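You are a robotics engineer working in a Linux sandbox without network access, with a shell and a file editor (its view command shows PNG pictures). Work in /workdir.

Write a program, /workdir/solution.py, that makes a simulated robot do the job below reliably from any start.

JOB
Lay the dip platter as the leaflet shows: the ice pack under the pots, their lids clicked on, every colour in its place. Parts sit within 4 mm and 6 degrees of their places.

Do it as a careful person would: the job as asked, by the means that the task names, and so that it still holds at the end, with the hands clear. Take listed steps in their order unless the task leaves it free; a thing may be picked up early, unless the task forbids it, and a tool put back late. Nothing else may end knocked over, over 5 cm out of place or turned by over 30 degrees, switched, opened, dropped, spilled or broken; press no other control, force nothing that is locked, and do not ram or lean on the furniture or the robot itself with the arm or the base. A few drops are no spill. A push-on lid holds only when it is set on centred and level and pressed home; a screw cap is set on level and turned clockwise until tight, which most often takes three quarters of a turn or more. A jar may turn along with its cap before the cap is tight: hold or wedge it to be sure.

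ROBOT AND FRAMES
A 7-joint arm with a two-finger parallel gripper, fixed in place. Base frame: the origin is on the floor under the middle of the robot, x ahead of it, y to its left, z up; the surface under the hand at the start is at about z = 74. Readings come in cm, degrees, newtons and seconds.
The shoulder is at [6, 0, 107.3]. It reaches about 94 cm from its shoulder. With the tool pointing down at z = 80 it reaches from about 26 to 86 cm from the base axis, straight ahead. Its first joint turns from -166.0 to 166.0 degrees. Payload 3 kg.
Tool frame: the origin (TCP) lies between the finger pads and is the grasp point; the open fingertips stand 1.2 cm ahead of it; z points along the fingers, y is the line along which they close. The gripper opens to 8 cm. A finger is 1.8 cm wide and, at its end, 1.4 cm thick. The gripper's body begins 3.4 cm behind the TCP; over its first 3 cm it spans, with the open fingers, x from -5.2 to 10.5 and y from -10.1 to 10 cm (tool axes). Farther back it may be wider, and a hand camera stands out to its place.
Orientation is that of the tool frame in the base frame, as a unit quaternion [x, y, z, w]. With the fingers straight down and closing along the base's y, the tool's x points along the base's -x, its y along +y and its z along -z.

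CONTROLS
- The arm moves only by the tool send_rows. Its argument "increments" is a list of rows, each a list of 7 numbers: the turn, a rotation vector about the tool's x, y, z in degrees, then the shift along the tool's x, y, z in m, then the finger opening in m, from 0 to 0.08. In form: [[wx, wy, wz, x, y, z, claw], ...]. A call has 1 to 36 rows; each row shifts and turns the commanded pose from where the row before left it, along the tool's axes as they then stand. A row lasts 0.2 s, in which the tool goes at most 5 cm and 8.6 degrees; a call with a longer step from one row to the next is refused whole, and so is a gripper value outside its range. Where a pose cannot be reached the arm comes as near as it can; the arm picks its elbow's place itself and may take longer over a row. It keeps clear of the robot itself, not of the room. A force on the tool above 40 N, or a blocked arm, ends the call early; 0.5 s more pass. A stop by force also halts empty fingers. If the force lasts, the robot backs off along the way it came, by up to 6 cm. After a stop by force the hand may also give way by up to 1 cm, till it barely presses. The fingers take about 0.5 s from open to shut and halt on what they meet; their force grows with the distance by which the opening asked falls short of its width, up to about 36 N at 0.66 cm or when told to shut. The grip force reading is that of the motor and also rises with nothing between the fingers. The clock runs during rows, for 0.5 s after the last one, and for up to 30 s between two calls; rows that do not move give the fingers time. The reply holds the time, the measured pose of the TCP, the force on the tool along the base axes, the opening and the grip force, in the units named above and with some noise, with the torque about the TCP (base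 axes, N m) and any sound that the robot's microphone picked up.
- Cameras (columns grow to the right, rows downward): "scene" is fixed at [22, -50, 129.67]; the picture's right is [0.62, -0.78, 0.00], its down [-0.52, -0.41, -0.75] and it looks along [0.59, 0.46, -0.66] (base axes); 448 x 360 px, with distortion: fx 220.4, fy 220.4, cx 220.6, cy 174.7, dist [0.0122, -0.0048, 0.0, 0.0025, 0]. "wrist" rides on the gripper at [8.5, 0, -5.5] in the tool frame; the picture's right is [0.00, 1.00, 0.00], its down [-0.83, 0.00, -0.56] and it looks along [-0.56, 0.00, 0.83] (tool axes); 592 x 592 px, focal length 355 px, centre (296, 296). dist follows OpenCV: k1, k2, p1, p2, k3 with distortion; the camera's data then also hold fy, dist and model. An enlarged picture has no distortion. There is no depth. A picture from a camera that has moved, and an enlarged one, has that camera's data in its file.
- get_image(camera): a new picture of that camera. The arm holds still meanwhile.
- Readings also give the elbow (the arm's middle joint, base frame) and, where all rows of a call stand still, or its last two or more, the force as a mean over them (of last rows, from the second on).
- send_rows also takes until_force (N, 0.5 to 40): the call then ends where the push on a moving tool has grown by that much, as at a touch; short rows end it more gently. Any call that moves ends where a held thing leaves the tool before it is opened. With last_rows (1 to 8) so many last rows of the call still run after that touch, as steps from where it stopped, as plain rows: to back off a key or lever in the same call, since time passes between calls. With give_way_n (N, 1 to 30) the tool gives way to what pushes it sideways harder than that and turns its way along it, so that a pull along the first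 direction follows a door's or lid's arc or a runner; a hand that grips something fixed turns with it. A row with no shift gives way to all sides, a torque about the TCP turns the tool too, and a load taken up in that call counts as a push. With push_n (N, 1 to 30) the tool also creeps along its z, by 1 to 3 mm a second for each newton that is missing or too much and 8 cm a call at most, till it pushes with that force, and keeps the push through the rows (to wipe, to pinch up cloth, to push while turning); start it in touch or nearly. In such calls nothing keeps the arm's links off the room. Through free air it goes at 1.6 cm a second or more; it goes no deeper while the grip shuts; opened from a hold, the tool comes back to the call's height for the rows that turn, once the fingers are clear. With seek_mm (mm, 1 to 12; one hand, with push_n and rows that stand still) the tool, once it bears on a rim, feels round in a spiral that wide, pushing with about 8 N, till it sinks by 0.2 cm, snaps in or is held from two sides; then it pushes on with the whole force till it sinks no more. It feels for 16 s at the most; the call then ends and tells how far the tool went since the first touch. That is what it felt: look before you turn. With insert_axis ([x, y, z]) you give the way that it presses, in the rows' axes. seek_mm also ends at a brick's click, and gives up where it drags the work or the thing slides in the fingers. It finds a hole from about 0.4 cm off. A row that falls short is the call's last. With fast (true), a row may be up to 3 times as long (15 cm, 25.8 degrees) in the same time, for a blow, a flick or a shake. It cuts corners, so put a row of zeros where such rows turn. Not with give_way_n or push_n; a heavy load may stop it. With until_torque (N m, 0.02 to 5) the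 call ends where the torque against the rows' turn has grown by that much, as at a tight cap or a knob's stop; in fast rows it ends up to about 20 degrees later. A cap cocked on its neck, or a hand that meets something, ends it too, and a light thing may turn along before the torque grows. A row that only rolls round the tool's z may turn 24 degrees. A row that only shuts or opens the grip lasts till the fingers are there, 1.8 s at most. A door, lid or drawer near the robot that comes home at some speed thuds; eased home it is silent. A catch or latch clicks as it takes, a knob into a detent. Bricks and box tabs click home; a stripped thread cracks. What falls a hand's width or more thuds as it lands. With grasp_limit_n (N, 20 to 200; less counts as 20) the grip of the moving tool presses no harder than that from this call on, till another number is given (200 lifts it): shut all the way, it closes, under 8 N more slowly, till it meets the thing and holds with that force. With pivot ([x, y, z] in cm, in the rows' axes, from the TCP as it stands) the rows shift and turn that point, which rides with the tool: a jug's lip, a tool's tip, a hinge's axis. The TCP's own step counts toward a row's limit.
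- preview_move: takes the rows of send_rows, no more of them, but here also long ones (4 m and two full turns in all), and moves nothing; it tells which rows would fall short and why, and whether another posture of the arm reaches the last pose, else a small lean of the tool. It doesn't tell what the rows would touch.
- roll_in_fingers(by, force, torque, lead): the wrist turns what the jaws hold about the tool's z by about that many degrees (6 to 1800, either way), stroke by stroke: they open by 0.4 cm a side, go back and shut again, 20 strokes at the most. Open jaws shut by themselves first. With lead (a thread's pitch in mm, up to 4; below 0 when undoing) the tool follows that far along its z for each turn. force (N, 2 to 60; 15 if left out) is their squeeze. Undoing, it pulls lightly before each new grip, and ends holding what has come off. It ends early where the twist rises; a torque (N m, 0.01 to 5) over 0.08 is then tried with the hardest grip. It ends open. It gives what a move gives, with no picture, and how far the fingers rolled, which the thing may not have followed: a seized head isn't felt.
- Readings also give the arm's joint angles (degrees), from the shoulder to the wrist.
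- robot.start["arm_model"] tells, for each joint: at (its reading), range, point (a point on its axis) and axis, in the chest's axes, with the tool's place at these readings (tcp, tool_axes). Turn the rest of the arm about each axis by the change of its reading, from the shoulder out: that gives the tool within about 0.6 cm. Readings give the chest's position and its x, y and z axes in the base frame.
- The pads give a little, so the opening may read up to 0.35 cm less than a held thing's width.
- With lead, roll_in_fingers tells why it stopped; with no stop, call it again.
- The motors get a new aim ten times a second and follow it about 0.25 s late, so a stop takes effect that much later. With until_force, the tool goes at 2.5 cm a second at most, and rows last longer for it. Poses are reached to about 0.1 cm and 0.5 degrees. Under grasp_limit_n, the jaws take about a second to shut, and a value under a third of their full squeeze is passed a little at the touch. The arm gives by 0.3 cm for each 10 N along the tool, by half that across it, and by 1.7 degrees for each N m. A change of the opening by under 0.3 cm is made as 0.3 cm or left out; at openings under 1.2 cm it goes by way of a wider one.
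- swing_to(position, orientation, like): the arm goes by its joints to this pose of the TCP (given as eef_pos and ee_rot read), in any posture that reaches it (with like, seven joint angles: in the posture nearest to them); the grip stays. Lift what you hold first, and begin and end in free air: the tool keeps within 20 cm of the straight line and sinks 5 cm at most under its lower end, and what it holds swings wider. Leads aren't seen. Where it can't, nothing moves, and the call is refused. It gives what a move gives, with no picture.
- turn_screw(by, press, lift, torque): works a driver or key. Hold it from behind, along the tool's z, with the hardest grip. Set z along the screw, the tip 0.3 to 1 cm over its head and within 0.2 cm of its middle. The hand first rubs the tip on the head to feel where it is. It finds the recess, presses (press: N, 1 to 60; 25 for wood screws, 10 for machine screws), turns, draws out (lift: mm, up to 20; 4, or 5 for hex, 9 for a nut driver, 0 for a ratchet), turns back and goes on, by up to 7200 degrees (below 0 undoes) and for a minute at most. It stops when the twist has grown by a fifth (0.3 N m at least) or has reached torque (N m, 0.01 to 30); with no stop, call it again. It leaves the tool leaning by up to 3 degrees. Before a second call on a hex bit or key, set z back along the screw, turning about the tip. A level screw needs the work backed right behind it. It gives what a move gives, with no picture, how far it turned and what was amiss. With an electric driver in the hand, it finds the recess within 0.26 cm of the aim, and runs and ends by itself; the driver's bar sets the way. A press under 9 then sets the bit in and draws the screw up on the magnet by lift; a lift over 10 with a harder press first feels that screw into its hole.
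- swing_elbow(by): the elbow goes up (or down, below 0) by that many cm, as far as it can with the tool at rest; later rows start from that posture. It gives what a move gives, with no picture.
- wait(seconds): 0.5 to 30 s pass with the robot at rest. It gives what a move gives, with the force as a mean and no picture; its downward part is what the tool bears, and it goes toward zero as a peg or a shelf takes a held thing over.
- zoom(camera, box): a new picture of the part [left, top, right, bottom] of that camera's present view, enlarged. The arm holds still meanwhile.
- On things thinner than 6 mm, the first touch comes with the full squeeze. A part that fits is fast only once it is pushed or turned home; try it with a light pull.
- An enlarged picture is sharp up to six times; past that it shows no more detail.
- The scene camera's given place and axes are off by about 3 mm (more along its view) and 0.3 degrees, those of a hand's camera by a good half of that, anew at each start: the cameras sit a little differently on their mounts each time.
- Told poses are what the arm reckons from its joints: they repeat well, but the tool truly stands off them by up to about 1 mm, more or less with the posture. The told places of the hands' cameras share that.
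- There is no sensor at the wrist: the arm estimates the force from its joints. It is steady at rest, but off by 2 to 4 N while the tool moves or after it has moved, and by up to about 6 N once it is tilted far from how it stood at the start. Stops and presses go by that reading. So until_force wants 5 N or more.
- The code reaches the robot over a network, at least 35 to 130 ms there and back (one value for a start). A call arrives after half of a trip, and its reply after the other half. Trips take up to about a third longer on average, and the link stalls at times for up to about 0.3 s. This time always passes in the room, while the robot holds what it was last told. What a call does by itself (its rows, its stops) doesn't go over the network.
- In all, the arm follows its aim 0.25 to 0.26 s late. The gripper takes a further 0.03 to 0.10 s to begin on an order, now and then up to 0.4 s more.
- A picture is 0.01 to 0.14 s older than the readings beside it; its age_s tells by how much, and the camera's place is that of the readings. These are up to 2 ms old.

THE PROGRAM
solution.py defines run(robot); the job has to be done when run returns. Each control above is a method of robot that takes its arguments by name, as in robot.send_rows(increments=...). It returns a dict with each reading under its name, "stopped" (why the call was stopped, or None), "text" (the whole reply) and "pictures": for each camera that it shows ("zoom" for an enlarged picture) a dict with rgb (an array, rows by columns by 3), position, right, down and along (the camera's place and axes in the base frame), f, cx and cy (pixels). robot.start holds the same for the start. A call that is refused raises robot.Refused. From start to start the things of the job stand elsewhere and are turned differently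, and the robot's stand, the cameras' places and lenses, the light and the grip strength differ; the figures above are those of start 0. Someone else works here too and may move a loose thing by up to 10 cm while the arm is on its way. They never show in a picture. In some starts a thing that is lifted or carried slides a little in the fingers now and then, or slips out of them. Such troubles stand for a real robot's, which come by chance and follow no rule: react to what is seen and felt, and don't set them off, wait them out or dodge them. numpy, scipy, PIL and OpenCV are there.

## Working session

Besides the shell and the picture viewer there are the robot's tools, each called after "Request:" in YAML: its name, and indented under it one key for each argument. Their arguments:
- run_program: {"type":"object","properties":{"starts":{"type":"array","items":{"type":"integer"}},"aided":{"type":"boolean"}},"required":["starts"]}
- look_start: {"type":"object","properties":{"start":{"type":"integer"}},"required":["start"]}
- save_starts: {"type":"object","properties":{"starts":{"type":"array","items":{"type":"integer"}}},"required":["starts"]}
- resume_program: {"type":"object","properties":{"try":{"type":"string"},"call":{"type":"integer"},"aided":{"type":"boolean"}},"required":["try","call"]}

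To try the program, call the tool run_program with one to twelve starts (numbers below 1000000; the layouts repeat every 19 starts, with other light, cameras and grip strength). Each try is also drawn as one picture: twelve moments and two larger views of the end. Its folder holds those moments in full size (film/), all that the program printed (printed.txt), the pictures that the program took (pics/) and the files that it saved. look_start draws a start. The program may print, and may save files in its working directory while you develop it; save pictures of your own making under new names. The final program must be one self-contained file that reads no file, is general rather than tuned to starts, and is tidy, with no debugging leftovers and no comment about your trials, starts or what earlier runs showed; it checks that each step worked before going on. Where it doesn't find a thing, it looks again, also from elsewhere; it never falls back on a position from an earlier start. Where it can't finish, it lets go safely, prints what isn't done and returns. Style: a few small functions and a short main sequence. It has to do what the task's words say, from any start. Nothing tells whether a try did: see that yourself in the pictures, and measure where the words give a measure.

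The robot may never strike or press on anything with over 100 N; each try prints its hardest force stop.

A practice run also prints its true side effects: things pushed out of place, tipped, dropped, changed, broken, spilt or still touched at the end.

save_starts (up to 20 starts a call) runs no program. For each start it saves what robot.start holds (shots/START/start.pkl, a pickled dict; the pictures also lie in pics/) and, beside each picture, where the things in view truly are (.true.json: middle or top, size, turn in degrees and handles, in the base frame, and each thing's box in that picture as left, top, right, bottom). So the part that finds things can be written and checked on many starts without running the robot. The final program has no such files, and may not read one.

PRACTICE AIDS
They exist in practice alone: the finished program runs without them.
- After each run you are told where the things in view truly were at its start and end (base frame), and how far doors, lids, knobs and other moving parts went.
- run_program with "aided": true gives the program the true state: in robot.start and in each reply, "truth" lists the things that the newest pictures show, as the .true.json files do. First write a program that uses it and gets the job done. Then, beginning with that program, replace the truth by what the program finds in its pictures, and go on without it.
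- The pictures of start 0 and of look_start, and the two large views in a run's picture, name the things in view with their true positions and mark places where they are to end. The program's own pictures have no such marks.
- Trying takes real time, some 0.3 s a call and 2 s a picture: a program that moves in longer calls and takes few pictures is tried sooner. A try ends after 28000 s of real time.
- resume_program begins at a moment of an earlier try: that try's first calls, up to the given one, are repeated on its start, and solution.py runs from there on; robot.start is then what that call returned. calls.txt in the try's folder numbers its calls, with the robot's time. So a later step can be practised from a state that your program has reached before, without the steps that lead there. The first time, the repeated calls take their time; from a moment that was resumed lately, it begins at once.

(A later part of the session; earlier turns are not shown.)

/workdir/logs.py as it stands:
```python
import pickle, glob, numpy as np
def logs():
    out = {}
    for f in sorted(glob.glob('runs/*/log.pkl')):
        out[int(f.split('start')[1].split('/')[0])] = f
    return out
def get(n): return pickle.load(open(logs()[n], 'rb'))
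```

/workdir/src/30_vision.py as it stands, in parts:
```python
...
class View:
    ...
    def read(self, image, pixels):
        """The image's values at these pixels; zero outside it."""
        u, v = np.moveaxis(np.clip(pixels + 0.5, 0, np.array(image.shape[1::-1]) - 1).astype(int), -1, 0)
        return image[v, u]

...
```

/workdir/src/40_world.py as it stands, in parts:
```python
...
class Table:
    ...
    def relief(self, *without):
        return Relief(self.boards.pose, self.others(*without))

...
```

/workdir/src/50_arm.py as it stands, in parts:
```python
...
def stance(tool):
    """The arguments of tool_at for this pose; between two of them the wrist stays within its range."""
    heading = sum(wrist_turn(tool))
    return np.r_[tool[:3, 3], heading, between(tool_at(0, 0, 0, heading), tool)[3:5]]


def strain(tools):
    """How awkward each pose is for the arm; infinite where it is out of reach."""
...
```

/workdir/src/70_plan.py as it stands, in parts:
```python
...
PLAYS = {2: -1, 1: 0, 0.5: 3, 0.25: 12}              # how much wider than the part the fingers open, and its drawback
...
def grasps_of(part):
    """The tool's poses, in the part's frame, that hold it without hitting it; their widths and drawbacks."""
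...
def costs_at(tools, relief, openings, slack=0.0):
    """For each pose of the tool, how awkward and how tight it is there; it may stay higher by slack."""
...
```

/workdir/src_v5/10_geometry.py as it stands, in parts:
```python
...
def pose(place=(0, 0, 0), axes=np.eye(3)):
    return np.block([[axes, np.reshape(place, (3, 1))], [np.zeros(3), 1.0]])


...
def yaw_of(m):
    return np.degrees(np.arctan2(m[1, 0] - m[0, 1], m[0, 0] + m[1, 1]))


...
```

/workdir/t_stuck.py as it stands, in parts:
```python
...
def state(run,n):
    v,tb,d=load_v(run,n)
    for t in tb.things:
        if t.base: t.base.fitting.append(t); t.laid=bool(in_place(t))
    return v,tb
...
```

```bash
cd /workdir && cat t_stuck.py dev.py t_mc.py; for s in 54 55 56; do echo "=== $s"; grep -E "DROP|FAILED|RECOVERED|search spoon|!! (pick|hover|put|move)|CHECK spoon|STROKE|passed its|left the tool" runs/027_start$s/log.txt | cut -c1-170 | head -70; done
```

```text
import sys; sys.argv.append('x'); exec(open('t_lost.py').read())
def state(run,n):
    v,tb,d=load_v(run,n)
    for t in tb.things:
        if t.base: t.base.fitting.append(t); t.laid=bool(in_place(t))
    return v,tb
def show(tb,th,tool):
    t0=time.time(); l=plan_for(tb,th,tool); S=tb.boards.pose
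    print(th.name,carry(inv(S),top_of(th,th.pose)),None if l is None else (round(l.cost,1),'PARK' if l.spot is not None else 'home',stance(l.grasp)[3:].round(),inv(l.pose)[:3,3],l.opening),'%.1fs'%(time.time()-t0),flush=True)
    if l is None:
        try: print('   stroke',freeing_stroke(tb,th,tool)@S[:3,:3],'%.1fs'%(time.time()-t0))
        except Setback as e: print('   ',e)
if len(sys.argv)==2:
  for run,n,k in [('023_start45',19,3),('023_start52',209,11),('023_start52',300,20),('022_start65',83,15)]:
    v,tb=state(run,n); th=tb.things[k]; th.laid=False
    if th.kind.rolls:
        at=th.pose; middle=pose(th.shape.surface.mean(0)); th.pose=at @ middle @ pose(axes=turn(-np.degrees(np.arctan2(at[2, 1], at[2, 2])) * EX)) @ inv(middle)
    show(tb,th,v.hand.pose)
import glob, pickle, json, time, sys, os
for f in sorted(glob.glob('/workdir/src/[0-9]*.py')): exec(compile(open(f).read(), f, 'exec'))
from PIL import Image
from logs import get
np.set_printoptions(precision=2, suppress=True, linewidth=170)
CAM = pose((8.5,0,-5.5), np.array([[0,1,0],[-0.8267,0,-0.5626],[-0.5626,0,0.8267]]).T)
def overlay(view, things, others=(), scale=2):
    im = cv2.resize(np.clip(view.rgb,0,255).astype(np.uint8), None, fx=scale, fy=scale, interpolation=cv2.INTER_CUBIC)
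    for t in things:
        eye = carry(inv(t.pose), view.camera[:3,3]); p, w, ok, _ = t.shape.outline(eye)
        ok &= ~t.shape.hides(eye, p, -0.05); P = carry(t.pose, p[ok])
        P = P[~view.hidden(P, [o for o in list(things)+list(others) if o is not t] + [view.hand]*(t.name!='fingers'))]
        for a in view.project(P):
            if abs(a).max() < 3000: cv2.circle(im, tuple(np.round(((a+.5)*scale-.5)*16).astype(int)), 20, (255,0,255), -1, cv2.LINE_AA, 4)
    return im
def sheet(ims, cols=2, out='view/m.png'):
    h, w = ims[0].shape[:2]; W = np.zeros((h*((len(ims)+cols-1)//cols), w*cols, 3), np.uint8)
    for i, im in enumerate(ims): W[i//cols*h:i//cols*h+h, i%cols*w:i%cols*w+w] = im
    Image.fromarray(W).save(out)
def truth(layout):
    T = []
    for f in ('scene', 'wrist'):
        for t in json.load(open(f'/workdir/shots/{layout}/pics/000_{f}.true.json'))['things']:
            if not any(t['name']==u['name'] and t['centre']==u['centre'] for u in T): T.append(t)
    return T
def start_of(layout): return pickle.load(open(f'/workdir/shots/{layout}/start.pkl','rb'))
def reading(s): return pose(s['eef_pos'], Rotation.from_quat(s['ee_rot']).as_matrix())
def tpose(t): return flat(t['centre'][0], t['centre'][1], t['foot_top_z'][0], t['yaw']+90)
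def load_v(run, n):
    d = pickle.load(open(glob.glob(f'/workdir/runs/{run}*')[0] + '/v%03d.pkl' % n, 'rb')); pic = dict(d['pic'], rgb=cv2.imdecode(d['jpg'], 1))
    cam = camera_of(pic); v = View(pic, cam @ d['fix'], cam @ inv(d['mount']), d['width'], d['gain']); tb = Table()
    for t, p, (b, pl) in zip(tb.things, d['poses'], d['places']):
        t.pose, t.place = p, pl; t.base = None if b is None else tb.things[b]
    return v, tb, d
def crop(v, point, half, size=400, im=None, scale=1):
    c = v.project(np.array(point, float)); im = np.clip(v.rgb, 0, 255).astype(np.uint8) if im is None else im
    k = size / (2 * half); M = np.array([[k / scale, 0, size / 2 - k * c[0]], [0, k / scale, size / 2 - k * c[1]]])
    return cv2.warpAffine(im, M, (size, size), flags=cv2.INTER_CUBIC)
import sys; sys.argv.append('x'); exec(open('t_stuck.py').read())
v,tb=state('026_start51',45); th=tb.things[11]; S=tb.boards.pose
print([(t.name,t.laid) for t in tb.loose if not t.laid])
rel=tb.relief(th); R=np.random.default_rng(int(sys.argv[1])); mid=pose((0,0,5.6)); n=0
lo,hi=eval(sys.argv[2])
while n<int(sys.argv[3]):
    x,y=R.uniform(lo,hi); yaw=R.uniform(0,360)
    at=S@flat(x,y,0,yaw)@th.kind.rests[R.integers(1,3)]; r=rel.rise(at[None],th.shape.surface)[0,0]
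    if r>0.9: continue
    th.pose=shifted(at,r*EZ); n+=1; print('yaw %3.0f'%((yaw+90)%180-90),end=' '); show(tb,th,v.hand.pose)
=== 54
  9 c35 t55 search spoon True [0.65, 0.6, 0.66, 0.63, 0.63] [  0.51 -42.02   0.8 ] ERR [-0.1   0.13 -0.12] yaw 0.1 tilt 0/0
  9 c35 t55 search spoon True [0.0, 0.59, 0.61, 0.58, 0.56] [  7.93 -42.     0.8 ] ERR [-0.18  0.16 -0.12] yaw 0.1 tilt 0/0
 24 c130 t234   !! pick_up the fingers did not close on it
 24 c130 t234   !! pick_up the fingers did not close on it
 54 c342 t582 DROP spoon [ 1.93  4.25 11.  ]
 54 c342 t582   !! put_down dropped on purpose
 60 c370 t622 search spoon True [0.39, 0.43, 0.59, 0.48, 0.48, 0.4, 0.26, 0.65] [-7.24  3.77  1.59] ERR [-0.16  0.09  0.04] yaw 0.0 tilt 66/62
 66 c403 t694 CHECK spoon off 29.33 80.7
 70 c429 t738 CHECK spoon off 0.05 0.0
 70 c429 t738 RECOVERED 1
 74 c454 t777 CHECK spoon off 46.57 0.0
 76 c468 t796 DROP spoon [ -4.44 -13.46   5.01]
 76 c468 t796   !! put_down dropped on purpose
 82 c495 t835 search spoon True [0.53, 0.59, 0.78, 0.54, 0.59, 0.75, 0.59, 0.82] [  1.07 -18.75   4.33] ERR [-0.08  0.    0.02] yaw 14.1 tilt 104/103
 88 c528 t911 CHECK spoon off 28.11 85.6
 92 c553 t945 CHECK spoon off 28.73 81.0
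 96 c579 t982 CHECK spoon off 29.02 81.0
100 c604 t1016 CHECK spoon off 28.88 81.0
104 c629 t1049 CHECK spoon off 28.93 81.0
108 c655 t1098 CHECK spoon off 29.63 81.0
112 c677 t1130 CHECK spoon off 29.43 81.0
116 c702 t1165 CHECK spoon off 29.42 81.0
120 c727 t1200 CHECK spoon off 29.47 81.0
121 c736 t1216     send_rows stopped in row 1: the force on the tool passed its None F [1.6, 2.9, 0.9] w 0.84 [-25.08   4.71   1.29]
124 c752 t1233 CHECK spoon off 29.40 81.0
128 c779 t1283 CHECK spoon off 28.22 81.0
132 c795 t1308   !! hover_over it does not keep still
138 c822 t1347 search spoon True [0.54, 0.51, 0.33, 0.37, 0.51, 0.46, 0.67, 0.35] [-17.74   8.9    0.65] ERR [-0.03  0.41  0.68] yaw -13.6 tilt 85/90
140 c833 t1394   !! hover_over the arm fell short
146 c861 t1436 search spoon True [0.6, 0.63, 0.52, 0.63, 0.44, 0.52, 0.71, 0.66] [-17.91   8.93   0.46] ERR [-0.01  0.07 -0.01] yaw 0.9 tilt 90/90
149 c879 t1500   !! pick_up the fingers met something
149 c879 t1500   !! pick_up the fingers met something
155 c909 t1548 search spoon True [0.77, 0.74, 0.63, 0.66, 0.54, 0.74, 0.76, 0.69] [-17.91   8.92   0.46] ERR [-0.    0.05 -0.  ] yaw 1.0 tilt 90/90
157 c920 t1592   !! hover_over the arm fell short
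163 c947 t1634 search spoon True [0.47, 0.54, 0.52, 0.3, 0.35, 0.57, 0.65, 0.64] [-17.83   8.71   0.45] ERR [-0.01  0.03  0.01] yaw -0.5 tilt 90/90
165 c955 t1664 FAILED the spoon could not be laid
169 c979 t1711 CHECK spoon off 0.26 0.0
169 c979 t1711 RECOVERED 0
171 c992 t1729 DROP spoon [ 5.16 -4.7   8.69]
171 c992 t1729   !! put_down dropped on purpose
177 c1019 t1767 search spoon True [0.23, 0.14, 0.15, 0.44, 0.2, 0.12, 0.75, 0.63] [ 5.19 -4.61  2.68] ERR [-0.01 -0.01  0.03] yaw 0.1 tilt 0/0
179 c1028 t1799 RECOVERED 0
181 c1041 t1830 DROP spoon [  7.86 -41.99   7.39]
181 c1041 t1830   !! put_down dropped on purpose
187 c1068 t1870 search spoon True [0.25, 0.31, 0.25, 0.13, 0.89, 0.69, 0.8, 0.66] [ 10.12 -39.92   1.38] ERR [ 0.    0.16 -0.14] yaw -13.4 tilt 92/90
190 c1082 t1913   !! pick_up the fingers met something
190 c1082 t1913   !! pick_up the fingers met something
196 c1109 t1953 search spoon True [0.21, 0.29, 0.27, 0.08, 0.87, 0.65, 0.82, 0.65] [ 10.18 -39.9    1.27] ERR [-0.02  0.17 -0.19] yaw -13.2 tilt 91/90
199 c1125 t1998   !! pick_up the fingers met something
199 c1125 t1998   !! pick_up the fingers met something
205 c1152 t2038 search spoon True [0.28, 0.28, 0.33, 0.22, 0.16, 0.89, 0.8, 0.65] [ 10.14 -39.94   1.32] ERR [ 0.01  0.14 -0.2 ] yaw -13.2 tilt 92/90
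208 c1168 t2085   !! pick_up the fingers met something
208 c1168 t2085   !! pick_up the fingers met something
214 c1195 t2126 search spoon True [0.35, 0.14, 0.24, 0.25, 0.87, 0.71, 0.83, 0.63] [ 10.21 -39.91   1.17] ERR [-0.02  0.16 -0.16] yaw -11.0 tilt 90/90
217 c1211 t2171   !! pick_up the fingers met something
217 c1211 t2171   !! pick_up the fingers met something
223 c1238 t2212 search spoon True [0.31, 0.33, 0.31, 0.17, 0.31, 0.89, 0.65, 0.77] [ 10.08 -39.92   1.42] ERR [-0.05  0.15 -0.13] yaw -15.4 tilt 92/90
227 c1258 t2261   !! pick_up the fingers met something
227 c1258 t2261   !! pick_up the fingers met something
233 c1285 t2301 search spoon True [0.33, 0.48, 0.51, 0.42, 0.88, 0.67, 0.8, 0.65] [ 10.16 -39.94   1.33] ERR [ 0.04  0.17 -0.21] yaw -12.9 tilt 92/90
236 c1301 t2346   !! pick_up the fingers met something
236 c1301 t2346   !! pick_up the fingers met something
242 c1328 t2386 search spoon True [0.18, 0.29, 0.28, 0.36, 0.89, 0.7, 0.87, 0.67] [ 10.19 -39.91   1.17] ERR [-0.02  0.18 -0.2 ] yaw -11.7 tilt 90/90
246 c1350 t2438 DROP spoon [  2.77 -21.23   6.92]
246 c1350 t2438   !! put_down dropped on purpose
252 c1377 t2476 search spoon True [0.44, 0.71, 0.49, 0.39, 0.21, 0.52, 0.7, 0.68] [  6.4  -27.05   1.25] ERR [ 0.09 -0.11 -0.08] yaw -0.3 tilt 90/90
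258 c1410 t2550 CHECK spoon off 41.20 81.0
262 c1435 t2585 CHECK spoon off 43.09 81.0
266 c1458 t2618 CHECK spoon off 44.80 81.0
270 c1482 t2652 CHECK spoon off 46.83 81.0
=== 55
  9 c35 t53 search spoon True [0.69, 0.72, 0.72, 0.71, 0.7] [  7.99 -41.95   0.8 ] ERR [-0.07  0.06 -0.05] yaw 0.1 tilt 0/0
  9 c35 t53 search spoon True [0.68, 0.0, 0.7, 0.7, 0.68] [  0.48 -41.93   0.8 ] ERR [-0.07  0.07 -0.05] yaw 0.1 tilt 0/0
 45 c302 t483 DROP spoon [-8.2   4.11  8.4 ]
 45 c302 t483   !! put_down dropped on purpose
 51 c329 t521 search spoon True [0.14, 0.13, 0.29, 0.13, 0.11, 0.3, 0.7, 0.66] [-8.39  3.97  0.8 ] ERR [-0.13 -0.11 -0.02] yaw -0.7 tilt 0/0
 57 c362 t594 CHECK spoon off 0.12 0.0
 57 c362 t594 RECOVERED 1
 61 c387 t629 CHECK spoon off 46.20 0.0
 63 c403 t652 DROP spoon [-8.09  4.05  8.55]
 63 c403 t652   !! put_down dropped on purpose
 69 c430 t690 search spoon True [0.18, 0.16, 0.26, 0.15, 0.18, 0.25, 0.74, 0.63] [-8.29  3.83  0.8 ] ERR [-0.15 -0.07 -0.04] yaw -0.1 tilt 0/1
 72 c447 t739     send_rows stopped in row 1: the force on the tool passed its None F [-0.1, 1.4, 2.0] w 0.74 [-8.17  3.74  9.24]
 75 c464 t761 CHECK spoon off 0.29 0.0
 75 c464 t761 RECOVERED 1
 79 c487 t794 CHECK spoon off 46.04 0.0
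 81 c501 t814 DROP spoon [-6.95  1.15  6.3 ]
 81 c501 t814   !! put_down dropped on purpose
 87 c528 t853 search spoon True [0.59, 0.57, 0.57, 0.58, 0.53, 0.5, 0.56, 0.53] [-6.32 -2.24  1.25] ERR [-0.31  0.44 -0.47] yaw -4.3 tilt 90/85
 90 c540 t898   !! hover_over it is not where it was
 96 c567 t934 search spoon True [0.53, 0.53, 0.53, 0.46, 0.56, 0.49, 0.55, 0.51] [-6.13 -2.44  1.25] ERR [-0.24  0.21 -0.47] yaw -3.0 tilt 90/85
104 c600 t996 search spoon True [0.53, 0.56, 0.15, 0.53, 0.44, 0.46, 0.58, 0.46] [-6.06 -2.26  1.25] ERR [ 0.05  0.46 -0.48] yaw -5.3 tilt 90/85
110 c633 t1072 CHECK spoon off 29.51 81.0
114 c658 t1105 CHECK spoon off 29.27 81.0
118 c683 t1140 CHECK spoon off 29.18 81.0
121 c704 t1169     send_rows stopped in row 7: the force on the tool passed its None F [0.1, 1.4, -0.3] w 2.25 [-19.5    7.89   1.27]
122 c708 t1174 CHECK spoon off 29.27 81.0
126 c731 t1206 CHECK spoon off 29.24 81.0
130 c757 t1255 CHECK spoon off 28.26 81.0
135 c786 t1294 CHECK spoon off 28.87 81.0
139 c809 t1327 CHECK spoon off 28.87 81.0
140 c817 t1343     send_rows stopped in row 8: the force on the tool passed its None F [-0.4, 1.8, 0.6] w 2.84 [-22.31   9.32   1.28]
143 c832 t1360 CHECK spoon off 28.75 81.0
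147 c855 t1391 CHECK spoon off 28.78 81.0
151 c881 t1440 CHECK spoon off 29.57 81.0
155 c906 t1473 CHECK spoon off 29.30 81.0
159 c930 t1506 CHECK spoon off 29.22 81.0
163 c956 t1553 CHECK spoon off 28.29 81.0
163 c956 t1553 FAILED the spoon could not be laid
165 c968 t1577 DROP spoon [-7.08 -7.99  5.42]
165 c968 t1577   !! put_down dropped on purpose
171 c995 t1615 search spoon True [0.57, 0.54, 0.65, 0.57, 0.58, 0.63, 0.6, 0.71] [ -0.58 -14.42   0.6 ] ERR [-0.07  0.01  0.12] yaw 38.9 tilt 89/88
173 c1003 t1643 STROKE spoon [ 0.5  -0.49 -0.  ]
179 c1037 t1733 search spoon True [0.71, 0.66, 0.68, 0.67, 0.66, 0.69, 0.72, 0.72] [ -0.31 -15.65   0.73] ERR [-0.04 -0.05  0.13] yaw 19.3 tilt 91/89
187 c1072 t1818 search spoon True [0.7, 0.66, 0.59, 0.56, 0.67, 0.61, 0.66, 0.73] [ -0.3  -15.63   0.65] ERR [-0.03 -0.04  0.09] yaw 19.1 tilt 90/89
195 c1107 t1902 search spoon True [0.52, 0.64, 0.67, 0.6, 0.65, 0.58, 0.56, 0.7] [ -0.31 -15.63   0.65] ERR [-0.05 -0.02  0.09] yaw 17.9 tilt 90/89
203 c1142 t1986 search spoon True [0.7, 0.71, 0.63, 0.63, 0.64, 0.65, 0.63, 0.73] [ -0.31 -15.65   0.67] ERR [-0.05 -0.05  0.12] yaw 18.3 tilt 90/89
211 c1177 t2072 search spoon True [0.69, 0.7, 0.61, 0.69, 0.64, 0.65, 0.65, 0.71] [ -0.32 -15.65   0.67] ERR [-0.04 -0.05  0.1 ] yaw 18.5 tilt 91/89
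219 c1212 t2157 search spoon True [0.23, 0.31, 0.19, 0.68, 0.61, 0.63, 0.6, 0.71] [ -0.31 -15.64   0.67] ERR [-0.05 -0.04  0.1 ] yaw 18.3 tilt 91/89
227 c1247 t2240 search spoon True [0.23, 0.72, 0.67, 0.66, 0.67, 0.67, 0.53, 0.74] [ -0.31 -15.64   0.67] ERR [-0.05 -0.04  0.13] yaw 18.4 tilt 90/89
235 c1282 t2315 search spoon True [0.13, 0.08, 0.69, 0.61, 0.62, 0.6, 0.54, 0.71] [ -0.33 -15.64   0.66] ERR [-0.08 -0.04  0.13] yaw 18.0 tilt 90/89
237 c1290 t2340 FAILED too many recoveries
=== 56
  9 c35 t53 search spoon True [0.72, 0.75, 0.74, 0.73, 0.73] [  7.99 -42.     0.8 ] ERR [-0.06  0.13 -0.08] yaw 0.0 tilt 0/0
  9 c35 t53 search spoon True [0.7, 0.0, 0.73, 0.68, 0.69] [  0.52 -42.03   0.8 ] ERR [-0.03  0.1  -0.08] yaw 0.0 tilt 0/0
 45 c304 t483 DROP spoon [  7.12 -39.12   6.37]
 45 c304 t483   !! put_down dropped on purpose
 51 c331 t524 search spoon True [0.21, 0.49, 0.22, 0.47, 0.06, 0.49, 0.42, 0.45] [ 15.96 -47.41   0.39] (true far [ 76.6 -33.6  81.4])
 59 c364 t590 search spoon False [0.26, 0.24, 0.42, 0.28, 0.09, 0.27, 0.15, 0.09] [ 15.95 -47.41   0.39] (true far [ 76.6 -33.6  81.4])
 65 c389 t652 search spoon True [0.46, 0.47, 0.38, 0.46, 0.41, 0.4, 0.44, 0.48] [  6.27 -40.45   3.3 ] ERR [ 1.43 -0.22 -2.68] yaw -38.1 tilt 75/25
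 73 c422 t728 search spoon False [0.16, 0.27, 0.24, 0.16, 0.26, 0.31, 0.16, 0.16] [  6.26 -40.44   3.33] ERR [ 1.43 -0.22 -2.68] yaw -38.1 tilt 75/25
 79 c447 t788 search spoon True [0.43, 0.41, 0.44, 0.4, 0.38, 0.42, 0.29, 0.49] [  9.09 -42.06   0.97] ERR [ 1.17 -0.4  -1.5 ] yaw -46.9 tilt 28/25
 87 c482 t866 search spoon True [0.18, 0.39, 0.17, 0.23, 0.45, 0.55, 0.13, 0.58] [ 16.28 -47.71   0.64] (true far [ 76.6 -33.6  81.4])
 95 c515 t934 search spoon True [0.12, 0.32, 0.17, 0.08, 0.22, 0.2, 0.29, 0.32] [ 13.69 -46.98   0.09] (true far [ 76.6 -33.6  81.4])
103 c548 t1008 search spoon True [0.21, 0.13, 0.22, 0.17, 0.26, 0.31, 0.6, 0.24] [  7.77 -41.4    1.46] ERR [-0.1   0.49 -0.89] yaw -42.4 tilt 25/25
108 c573 t1081   !! pick_up the fingers did not close on it
108 c573 t1081   !! pick_up the fingers did not close on it
114 c600 t1121 search spoon True [0.24, 0.35, 0.18, 0.27, 0.26, 0.54, 0.53, 0.42] [  7.92 -41.95   0.8 ] ERR [ 0.33 -0.14 -0.02] yaw -11.0 tilt 0/7
120 c633 t1194 CHECK spoon off 0.11 0.0
120 c633 t1194 RECOVERED 2
124 c658 t1230 CHECK spoon off 46.63 3.1
126 c674 t1252 DROP spoon [-7.93  4.41  8.7 ]
126 c674 t1252   !! put_down dropped on purpose
132 c701 t1290 search spoon True [0.21, 0.11, 0.24, 0.23, 0.19, 0.26, 0.67, 0.66] [-8.6   4.89  0.8 ] ERR [-0.71  0.61 -0.02] yaw -22.3 tilt 0/0
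135 c719 t1344   !! pick_up the fingers did not close on it
135 c719 t1344   !! pick_up the fingers did not close on it
141 c746 t1386 search spoon True [0.73, 0.74, 0.65, 0.53, 0.73, 0.67, 0.73, 0.55] [-12.73  -0.71   0.52] ERR [-0.04  0.1   0.25] yaw -2.2 tilt 87/90
147 c779 t1459 CHECK spoon off 29.49 81.0
151 c804 t1492 CHECK spoon off 29.62 81.0
155 c829 t1525 CHECK spoon off 29.63 81.0
156 c837 t1539     send_rows stopped in row 8: the force on the tool passed its None F [1.4, 1.0, 1.9] w 2.85 [-24.98   7.68   1.29]
159 c854 t1558 CHECK spoon off 29.58 81.0
163 c881 t1606 CHECK spoon off 28.78 81.0
167 c906 t1640 CHECK spoon off 32.91 81.0
168 c914 t1655     send_rows stopped in row 8: the force on the tool passed its None F [1.3, 0.8, 2.4] w 4.44 [-28.78  13.07   1.28]
171 c931 t1674 CHECK spoon off 37.94 81.0
175 c956 t1708 CHECK spoon off 39.26 81.0
179 c979 t1740 CHECK spoon off 40.81 81.0
183 c1004 t1773 CHECK spoon off 42.61 81.0
187 c1029 t1808 CHECK spoon off 44.67 81.0
191 c1053 t1844 CHECK spoon off 46.50 81.0
195 c1076 t1877 CHECK spoon off 46.78 81.0
199 c1101 t1912 CHECK spoon off 46.37 81.0
199 c1101 t1912 FAILED the spoon could not be laid
201 c1115 t1940     send_rows stopped in row 7: the held thing left the tool; th None F [1.0, 2.1, 0.9] w 0.0 [ -2.35 -29.62  13.91]
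201 c1115 t1940   !! put_down it slipped out of the fingers
207 c1142 t1979 search spoon True [0.14, 0.09, 0.16, 0.33, 0.86, 0.74, 0.87, 0.85] [  0.06 -37.     1.24] ERR [ 0.03  0.12 -0.09] yaw 0.2 tilt 90/90
211 c1164 t2032 DROP spoon [ -6.24 -21.75   7.73]
211 c1164 t2032   !! put_down dropped on purpose
217 c1191 t2069 search spoon True [0.17, 0.33, 0.2, 0.37, 0.85, 0.79, 0.85, 0.8] [ -1.72 -26.86   1.25] ERR [ 0.04  0.09 -0.07] yaw 0.0 tilt 90/90
223 c1224 t2135 CHECK spoon off 32.20 81.0
227 c1250 t2178 CHECK spoon off 0.06 0.0
227 c1250 t2178 RECOVERED 2
231 c1275 t2216 CHECK spoon off 37.43 5.4
233 c1289 t2236 DROP spoon [ -5.39 -16.08   5.41]
233 c1289 t2236   !! put_down dropped on purpose
239 c1316 t2274 search spoon True [0.24, 0.59, 0.55, 0.67, 0.6, 0.55, 0.66, 0.68] [ -3.05 -20.33   1.15] ERR [-0.01 -0.04  0.03] yaw 11.6 tilt 74/75
243 c1338 t2335   !! pick_up the fingers did not close on it
243 c1338 t2335   !! pick_up the fingers did not close on it
249 c1365 t2374 search spoon True [0.5, 0.6, 0.55, 0.54, 0.66, 0.51, 0.6, 0.65] [ -3.14 -20.5    1.9 ] ERR [ 0.    0.14 -0.02] yaw 24.7 tilt 83/75
261 c1425 t2477 search spoon True [0.35, 0.4, 0.64, 0.38, 0.84, 0.74, 0.85, 0.7] [-27.64   8.05   0.91] ERR [0.   0.08 0.13] yaw -9.6 tilt 92/90
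267 c1459 t2546 CHECK spoon off 0.03 0.0
267 c1459 t2546 RECOVERED 3
271 c1484 t2584 CHECK spoon off 37.90 3.9
273 c1498 t2603 DROP spoon [-7.42 -5.89  5.5 ]
273 c1498 t2603   !! put_down dropped on purpose
279 c1525 t2642 search spoon True [0.37, 0.62, 0.64, 0.65, 0.65, 0.59, 0.66, 0.61] [-7.21 -8.93  1.25] ERR [-0.23  0.35 -0.08] yaw 1.6 tilt 90/90
287 c1558 t2702 search spoon True [0.1, 0.36, 0.18, 0.65, 0.52, 0.68, 0.63, 0.52] [-7.22 -8.73  1.26] ERR [-0.17  0.56 -0.07] yaw 0.7 tilt 90/90
290 c1570 t2749   !! hover_over no grasp is free
296 c1597 t2790 search spoon True [0.21, 0.36, 0.68, 0.68, 0.68, 0.68, 0.69, 0.63] [-7.27 -9.19  1.25] ERR [-0.11  0.11 -0.06] yaw -0.4 tilt 90/90
298 c1605 t2817 STROKE spoon [ 2.48 -2.47 -0.  ]
304 c1639 t2901 search spoon True [0.25, 0.12, 0.45, 0.6, 0.67, 0.64, 0.7, 0.66] [ -7.56 -10.17   2.72] ERR [-0.15  0.    0.61] yaw -50.4 tilt 98/90
308 c1661 t2958   !! pick_up the fingers did not close on it
```

```bash
cd /workdir && export OMP_NUM_THREADS=1; sed -n 1,40p t_lost.py; grep -nE "^ ?(8[3-9]|9[0-6]) " runs/027_start54/log.txt | cut -c1-200 | head -60
```

```text
exec(open('dev.py').read())
TN={'dip spoon':'spoon','white divider':'divider','clear pot lid':'lid','red pepper bundle':'pepper bundle','white radish bundle':'radish bundle','baby corn bundle':'corn bundle','bamboo platter':'platter'}
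H={'platter':4.8,'ice pack':1.8,'pot holder':2.8,'lid':1.4,'spoon':11.2,'divider':2.8}
def err(T,thing,S):
    c=[t for t in T if TN.get(t['name'],t['name'].replace(' dip',''))==thing.name]
    if not c: return 'no truth'
    mid=carry(thing.pose,(0,0,H.get(thing.name,5.2 if 'pot' in thing.name else 3.45)/2)); t=min(c,key=lambda t:norm(mid-t['centre']))
    return 'at %s ERR %s tilt %.0f/%.0f'%(carry(inv(S),mid),(mid-t['centre'])@S[:3,:3],np.degrees(np.arccos(min(1,thing.pose[2,2]))),t['tilt'])
_j=judged; J=[]
def judged(*a):
    r=_j(*a); J.append(round(float(r[1]),2)); return r
def setup(run,pics,refs,first):
    L=[load_v(run,n) for n in pics]; tb=L[-1][1]; tb0=load_v(run,first)[1]
    tb.first_views=[load_v(run,n)[0] for n in refs]; tb.first_finds=tb0.loose
    for t in tb.things:
        if t.base: t.base.fitting.append(t); t.laid=bool(in_place(t))
    return [l[0] for l in L],tb,sum((l[2]['truth'] for l in L),[])
def trial(run,pics,k,refs=(4,5,6,7),first=8):
    vs,tb,T=setup(run,pics,refs,first); th=tb.things[k]; th.laid=False; J.clear(); t0=time.time()
    r=tb.search(th,vs); print(run,pics[0],th.name,r,J,err(T,th,tb.boards.pose),'%.0fs'%(time.time()-t0),flush=True)
    return vs,tb,th
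if __name__=='__main__' and len(sys.argv)==1:
    v,tb,d=load_v('022_start67',107); print([(i,t.name,carry(inv(tb.boards.pose),t.pose[:3,3]).round()) for i,t in enumerate(tb.things) if t.name in('spoon','divider')])
    for run,p,k in [('022_start67',76,11),('022_start67',86,12),('022_start67',104,11),('022_start65',100,16),('022_start65',108,16)]:
        trial(run,list(range(p,p+4)),k)
244: 84 c503 t864 confirm spoon True [0.67, 0.67] [  0.99 -18.68   4.42] ERR [-0.14  0.06  0.04] yaw 15.5 tilt 104/103 
245: 84 c503 t864 confirm platter True [0.71, 0.71, 0.7] [ 0.1  -0.06 -0.02] ERR [-0.11  0.08 -0.1 ] yaw 0.4 tilt 0/0 
246: 84 c503 t864 confirm leaflet True [0.72, 0.68] [14.69 -0.37  0.2 ]  
247: 84 c503 t864 confirm pot holder True [0.8, 0.8, 0.8] [ 5.28 -0.06  3.99] ERR [-0.03  0.08 -0.1 ] yaw 0.3 tilt 0/0 off 0.18 0.1
248: 84 c503 t864 confirm lid True [0.56, 0.56, 0.52] [ 5.23 -8.86  7.03]  off 0.11 0.0
249: 84 c503 t864 confirm lid True [0.57, 0.57, 0.51] [ 5.16 -0.03  7.03]  off 0.17 0.0
250: 84 c503 t864 confirm lid True [0.58, 0.58, 0.44] [5.48 8.73 6.76]  off 0.29 2.3
251: 84 c503 t864 confirm spoon True [0.57, 0.57, 0.57, 0.57] [  7.99 -41.97   0.8 ] ERR [-0.09  0.17 -0.08] yaw 0.0 tilt 0/0 
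252: 84 c503 t864 confirm divider True [0.8, 0.77, 0.77, 0.78] [-11.67  36.93   0.8 ] ERR [-0.2   0.06 -0.09] yaw -0.1 tilt 0/0 
253: 84 c503 t864 confirm divider True [0.81, 0.81, 0.81, 0.82] [-11.64  23.94   0.8 ] ERR [-0.16  0.08 -0.09] yaw 0.2 tilt 0/0 
254: 84 c503 t864 confirm divider True [0.64, 0.62, 0.63, 0.62] [-7.64 36.92  0.8 ] ERR [-0.17  0.06 -0.09] yaw -0.0 tilt 0/0 
255: 84 c503 t864 confirm divider True [0.72, 0.72, 0.71, 0.71] [-7.64 23.94  0.8 ] ERR [-0.16  0.08 -0.09] yaw 0.1 tilt 0/0 
256: 84 c503 t864 confirm carrot bundle True [0.64, 0.65, 0.64] [-24.24 -36.56  -0.  ] ERR [-0.13  0.26 -0.06] yaw -0.5 tilt 0/0 
257: 84 c503 t864 confirm cucumber bundle True [0.6, 0.59, 0.58] [ -9.41 -41.68   0.8 ] ERR [-0.09 -0.05 -0.16] yaw -0.5 tilt 0/0 
258: 84 c503 t864 confirm pepper bundle True [0.67, 0.67, 0.63] [-19.82 -27.27  -0.  ] ERR [-0.12  0.16 -0.06] yaw 0.1 tilt 0/0 
259: 84 c503 t864 confirm radish bundle True [0.71, 0.71, 0.61] [ -9.39 -19.48   0.81] ERR [-0.08  0.15 -0.15] yaw -0.6 tilt 0/0 
260: 84 c503 t864 confirm corn bundle True [0.74, 0.72, 0.73] [ -9.48 -35.96   0.8 ]  
261: 84 c503 t864 plan spoon PARK pick [-75.  -1.   7.] put [30. -6. -3.] open 2.9
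262: 85 c507 t880 confirm spoon True [0.45, 0.48] [  1.08 -18.58   4.53] ERR [-0.13  0.1   0.  ] yaw 18.6 tilt 106/103 
263: 85 c507 t880 plan spoon PARK pick [-75.  -3.   8.] put [30. -7. -5.] open 2.9
264: 85 c511 t888   lower (3.0, 0.4) left -0.01 F [2.8 1.6 1.3]
265: 87 c520 t900   inhand [0.22, 0.45, 0.43, 0.33, 0.34, 0.34]  w 0.78 ERR [-0.06 -0.1   0.13] yaw 41.8 tilt 106/104
266: 87 c524 t906   lower (1.6,) left 0.09 F [2.5 0.8 2.4]
267: 87 c524 t906   go_in 0.0899999999999892 dz -0.06
268: 88 c528 t911 confirm spoon False [0.31] [-19.18   9.57   0.45] ERR [-1.34  1.08 -0.79] yaw -12.9 tilt 97/90 
269: 88 c528 t911 confirm spoon True [0.42, 0.41] [-18.4    8.93   1.51] ERR [-0.56  0.45  0.26] yaw -12.3 tilt 97/90 
270: 88 c528 t911 CHECK spoon off 28.11 85.6
271: 88 c528 t911 plan spoon PARK pick [ 45.  10. -10.] put [ 34. -22.  -6.] open 2.9
272: 89 c532 t917 confirm spoon True [0.39, 0.45] [-17.33   7.73   1.61] ERR [-0.06 -0.12  0.62] yaw -22.4 tilt 94/90 
273: 89 c532 t917 plan spoon PARK pick [36.  8. -8.] put [ 34. -22.  -6.] open 2.9
274: 89 c535 t922   exact [ 0.08  0.02  0.05  0.   -0.23  0.01]
275: 89 c536 t925   lower (3.0, 0.4) left -0.04 F [3.1 1.7 3.4]
276: 91 c545 t934   inhand [0.12, 0.38, 0.38, 0.34, 0.35, 0.46]  w 0.78 ERR [0.03 0.24 0.66] yaw -1.9 tilt 76/73
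277: 91 c549 t940   lower (1.6,) left 0.17 F [ 1.5 -0.7  4.8]
278: 91 c549 t940   go_in 0.1700000000000017 dz 0.09
279: 92 c553 t945 confirm spoon True [0.7, 0.69, 0.7] [-17.73  11.66   0.45] ERR [ 0.13  0.05 -0.13] yaw 0.6 tilt 90/90 
280: 92 c553 t945 CHECK spoon off 28.73 81.0
281: 92 c553 t945 plan spoon PARK pick [31.  0. -0.] put [30. -0. -0.] open 4.4
282: 93 c558 t953 confirm spoon True [0.77, 0.78, 0.77] [-17.54  11.82   0.45] ERR [ 0.32  0.2  -0.13] yaw 0.6 tilt 90/90 
283: 93 c558 t953 plan spoon PARK pick [31. -0.  0.] put [30. -0. -0.] open 4.4
284: 93 c561 t960   exact [ 0.06 -0.01 -0.03  0.31 -0.27 -0.44]
285: 93 c562 t962     send_rows stopped in row 8: the force on the tool changed by None F [1.6, 0.6, 2.8] w 4.37 [-25.6    6.99   1.31]
286: 93 c562 t962   lower (3.0, 0.4) left 0.14 F [1.6 0.6 2.8]
287: 95 c571 t971   inhand [0.17, 0.73, 0.48, 0.41, 0.64, 0.64]  w 2.26 ERR [ 0.31  0.03 -0.12] yaw -0.9 tilt 90/90
288: 95 c574 t975   exact [-0.05  0.07 -0.01 -0.08 -0.14  0.24]
289: 95 c575 t977   lower (1.6,) left 0.09 F [0.  0.5 3.6]
290: 95 c575 t977   go_in 0.09000000000000341 dz -0.02
291: 96 c579 t982 confirm spoon True [0.74, 0.75, 0.74] [-18.05  12.09   0.45] ERR [ 0.29  0.15 -0.03] yaw 1.1 tilt 90/90 
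292: 96 c579 t982 CHECK spoon off 29.02 81.0
293: 96 c579 t982 plan spoon PARK pick [32. -0.  0.] put [30. -0. -0.] open 2.9
```

```bash
cd /workdir && export OMP_NUM_THREADS=1; cat > t_up.py <<'E'
import sys; sys.argv.append('x'); exec(open('t_stuck.py').read())
def dbg(run,n,k):
    v,table=state(run,n); part=table.things[k]; part.laid=False; S=table.boards.pose
    print('station',S[:3,3],yaw_of(S),'part',(inv(S)@part.pose)[:3,2:].T, 'x up',part.pose[2,0])
    grasps,widths,drawbacks=grasps_of(part); relief=table.relief(part)
    tools=part.pose@grasps
    spare=abs(tools[...,2,:3])@(0.9,0,0.6)+0.05
    picks=np.array([costs_at(tools,relief,widths+play,spare)+PLAYS[play] for play in (1,0.5,0.25)]).min(0)+drawbacks
    for name,spot in [('home',part.goal)]+[('seat',S@s) for s in part.kind.seats]:
        puts=costs_at(spot@grasps,relief,widths+0.6,0); st=strain(spot@grasps)
        ok=np.isfinite(picks)&np.isfinite(puts); print(name,ok.sum(),'picks ok',np.isfinite(picks).sum(),'puts ok',np.isfinite(puts).sum())
        for i in np.argsort(picks+puts)[:3]:
            if ok[i]: print('   ',picks[i],puts[i],grasps[i][:3,3],stance(tools[i])[3:].round(),stance(spot@grasps[i])[3:].round())
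    return table,part,grasps,widths,picks,tools,relief
if __name__=='__main__':
    for a in [('027_start54',93,11),('027_start54',69-2,11),('027_start55',111,11),('027_start56',148,11),('027_start57',70,11)]: dbg(*a)
E
python t_up.py
```

```text
station [67.99 15.64 73.92] 0.029078953028462213 part [[ -0.86  -0.51   0.  ]
 [-17.73  11.66   0.45]] x up 0.9999999999939589
home 0 picks ok 162 puts ok 121
seat 0 picks ok 162 puts ok 245
seat 0 picks ok 162 puts ok 98
station [67.98 15.62 73.94] 0.012690077651248476 part [[  0.87   0.5    0.01]
 [-27.45   3.16   0.51]] x up -0.9920651660204245
home 1 picks ok 154 puts ok 119
    22.58761953553117 14.072480477499157 [-0.48  0.    9.77] [ 32. -13.  35.] [  0.   0. -52.]
seat 2 picks ok 154 puts ok 245
    28.87189395237557 7.19560768783961 [-0.37  0.    6.98] [ 34. -22.  48.] [  0.   0. -38.]
    22.58761953553117 14.08379075210529 [-0.48  0.    9.77] [ 32. -13.  35.] [  0.   0. -53.]
seat 1 picks ok 154 puts ok 98
    22.58761953553117 14.880292179750766 [-0.48  0.    9.77] [ 32. -13.  35.] [  0.   0. -53.]
station [68.06 15.51 73.97] 0.0021923890475978357 part [[  0.82   0.57   0.  ]
 [-27.56   2.97   0.45]] x up 0.9999999999999754
home 0 picks ok 154 puts ok 109
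seat 0 picks ok 154 puts ok 131
seat 0 picks ok 154 puts ok 161
station [68.1  10.61 73.97] -0.006673236147629369 part [[  0.87   0.49  -0.  ]
 [-27.46   6.49   0.46]] x up 0.9999999999188146
home 0 picks ok 151 puts ok 119
seat 0 picks ok 151 puts ok 112
seat 0 picks ok 151 puts ok 127
station [68.22  5.49 74.11] -0.01377538866943355 part [[ -0.71  -0.71  -0.  ]
 [-24.29  39.96   0.45]] x up 1.0
home 0 picks ok 167 puts ok 166
seat 0 picks ok 167 puts ok 215
seat 0 picks ok 167 puts ok 57
```

```bash
cd /workdir && ls runs/027_start54 | grep -v '^v' ; tail -5 runs/027_start54/printed.txt; sed -n '733,739p' runs/027_start54/calls.txt | cut -c1-260; grep -n -B3 -A3 "passed its" runs/027_start54/log.txt runs/027_start55/log.txt| cut -c1-200; grep -nE "^(139|140|147|148|149|156|157) " runs/027_start54/log.txt | grep -v "confirm [^s]" | cut -c1-200
```

```text
calls.txt
film
film.png
log.txt
pics
printed.txt
solution.py
spoon: the fingers met something
spoon: dropped on purpose
FAILED the spoon could not be laid
Not finished: cycles over. Not laid: spoon, spoon, divider, divider, divider, divider, carrot bundle, cucumber bundle, pepper bundle, radish bundle, corn bundle.
pics 290 calls 1607 real 2828
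733 1211.3 s send_rows
734 1212.2 s send_rows
735 1214.4 s send_rows
736 1215.5 s send_rows
737 1216.6 s wait
738 1216.7 s get_image
739 1218.1 s send_rows
runs/027_start54/log.txt-356-121 c731 t1206 confirm spoon True [0.61, 0.62, 0.61] [-27.53   3.2    0.45] ERR [ 0.47  0.3  -0.13] yaw 0.8 tilt 90/90 
runs/027_start54/log.txt-357-121 c731 t1206 plan spoon PARK pick [31. -0. -0.] put [30. -0. -0.] open 2.9
runs/027_start54/log.txt-358-121 c735 t1214   lower (3.0, 0.4) left 0.10 F [1.6 2.1 1.4]
runs/027_start54/log.txt:359:121 c736 t1216     send_rows stopped in row 1: the force on the tool passed its None F [1.6, 2.9, 0.9] w 0.84 [-25.08   4.71   1.29]
runs/027_start54/log.txt-360-123 c744 t1222   inhand [0.04, 0.54, 0.45, 0.34, 0.57, 0.59]  w 0.78 ERR [ 0.61  0.32 -0.06] yaw -0.1 tilt 90/90
runs/027_start54/log.txt-361-123 c748 t1228   lower (1.6,) left 0.08 F [0.2 0.  6.1]
runs/027_start54/log.txt-362-123 c748 t1228   go_in 0.0799999999999983 dz -0.02
--
runs/027_start55/log.txt-217- 72 c442 t730 plan spoon  pick [90.  1. -1.] put [90.  0.  0.] open 2.9
runs/027_start55/log.txt-218- 72 c445 t736   exact [ 0.04  0.02  0.1   0.12  0.07 -0.1 ]
runs/027_start55/log.txt-219- 72 c446 t738   lower (3.0, 0.4) left 0.00 F [0.4 0.3 0.8]
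runs/027_start55/log.txt:220: 72 c447 t739     send_rows stopped in row 1: the force on the tool passed its None F [-0.1, 1.4, 2.0] w 0.74 [-8.17  3.74  9.24]
runs/027_start55/log.txt-221- 74 c456 t748   inhand [0.39, 0.52, 0.52, 0.53, 0.52, 0.53]  w 0.74 ERR [ 0.11 -0.2   0.01] yaw 0.1 tilt 1/0
runs/027_start55/log.txt-222- 74 c456 t748   base True q 0.85 vis 0.32 [ 5.15 -0.19  3.96] ERR [ 0.09 -0.09 -0.08] yaw 0.3 tilt 0/0
runs/027_start55/log.txt-223- 74 c459 t752   exact [-0.    0.06 -0.04 -0.16 -0.    0.1 ]
--
runs/027_start55/log.txt-328-119 c690 t1153   exact [-0.08  0.02  0.02  0.2  -0.3   0.12]
runs/027_start55/log.txt-329-119 c691 t1155   lower (3.0, 0.4) left 0.05 F [-0.9  1.9  2.2]
runs/027_start55/log.txt-330-121 c700 t1163   inhand [0.19, 0.49, 0.6, 0.57, 0.41, 0.6]  w 2.25 ERR [ 0.27 -0.01 -0.05] yaw 0.9 tilt 90/90
runs/027_start55/log.txt:331:121 c704 t1169     send_rows stopped in row 7: the force on the tool passed its None F [0.1, 1.4, -0.3] w 2.25 [-19.5    7.89   1.27]
runs/027_start55/log.txt-332-121 c704 t1169   lower (1.6,) left 0.13 F [ 0.1  1.4 -0.3]
runs/027_start55/log.txt-333-121 c704 t1169   go_in 0.12999999999999545 dz 0.00
runs/027_start55/log.txt-334-122 c708 t1174 confirm spoon True [0.69, 0.69, 0.69] [-27.58   3.23   0.45] ERR [0.25 0.   0.02] yaw 0.5 tilt 90/90 
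--
runs/027_start55/log.txt-383-139 c809 t1327 plan spoon PARK pick [31.  0. -0.] put [30. -0. -0.] open 2.9
runs/027_start55/log.txt-384-140 c813 t1334 confirm spoon True [0.75, 0.74, 0.74] [-18.08  11.87   0.45] ERR [ 0.18 -0.01  0.02] yaw 0.2 tilt 90/90 
runs/027_start55/log.txt-385-140 c813 t1334 plan spoon PARK pick [31.  0.  0.] put [30. -0. -0.] open 2.9
runs/027_start55/log.txt:386:140 c817 t1343     send_rows stopped in row 8: the force on the tool passed its None F [-0.4, 1.8, 0.6] w 2.84 [-22.31   9.32   1.28]
runs/027_start55/log.txt-387-140 c817 t1343   lower (3.0, 0.4) left 0.06 F [-0.4  1.8  0.6]
runs/027_start55/log.txt-388-142 c826 t1351   inhand [0.04, 0.52, 0.64, 0.67, 0.61, 0.75]  w 0.76 ERR [ 0.1  -0.03 -0.11] yaw 0.2 tilt 90/90
runs/027_start55/log.txt-389-142 c828 t1355   lower (1.6,) left 0.11 F [-1.2  1.   4.1]
389:140 c830 t1377 confirm spoon True [0.79, 0.79, 0.75] [-17.84   8.9    0.45] ERR [ 0.03  0.06 -0.02] yaw 0.9 tilt 90/90 
396:140 c830 t1377 confirm spoon True [0.54, 0.54, 0.54, 0.54] [  8.   -41.98   0.8 ] ERR [-0.1   0.16 -0.06] yaw 0.0 tilt 0/0 
406:140 c830 t1377 plan spoon  pick [211.  23. -39.] put [  0.   0. -45.] open 4.4
407:140 c833 t1394   !! hover_over the arm fell short
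408:140 c833 t1394 recover
409:140 c835 t1397 survey
411:148 c869 t1465 confirm spoon True [0.82, 0.81, 0.78] [-17.88   8.89   0.45] ERR [ 0.02  0.03 -0.02] yaw 0.9 tilt 90/90 
418:148 c869 t1465 confirm spoon True [0.54, 0.54, 0.53, 0.53] [  8.01 -41.98   0.8 ] ERR [-0.1   0.13 -0.06] yaw -0.0 tilt 0/0 
424:148 c869 t1465 search carrot bundle True [0.32, 0.24, 0.44, 0.7, 0.36, 0.38, 0.22, 0.69] [-25.28 -33.28   3.36] ERR [-0.95  1.89  2.06] yaw -24.0 tilt 75/0
429:148 c869 t1465 plan spoon  pick [211.  23. -39.] put [  0.   0. -45.] open 4.4
430:149 c875 t1494 confirm spoon True [0.59, 0.6, 0.56] [-17.7    8.97   0.45] ERR [ 0.2   0.12 -0.01] yaw 0.8 tilt 90/90 
431:149 c875 t1494 plan spoon  pick [211.  23. -39.] put [  0.   0. -45.] open 4.4
432:149 c879 t1500   lower (3.0, 0.4) left 2.32 F [2.2 1.3 5. ]
433:149 c879 t1500   !! pick_up the fingers met something
434:149 c879 t1500   !! pick_up the fingers met something
435:149 c879 t1500 recover
436:149 c883 t1506 survey
438:157 c917 t1576 confirm spoon True [0.81, 0.8, 0.76] [-17.86   8.91   0.45] ERR [ 0.03  0.06 -0.01] yaw 0.8 tilt 90/90 
445:157 c917 t1576 confirm spoon True [0.54, 0.54, 0.53, 0.52] [  8.03 -41.99   0.8 ] ERR [-0.07  0.13 -0.05] yaw 0.0 tilt 0/0 
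455:157 c917 t1576 plan spoon  pick [211.  27. -45.] put [  0.   0. -37.] open 4.4
456:157 c920 t1592   !! hover_over the arm fell short
457:157 c920 t1592 recover
458:157 c922 t1596 survey
```

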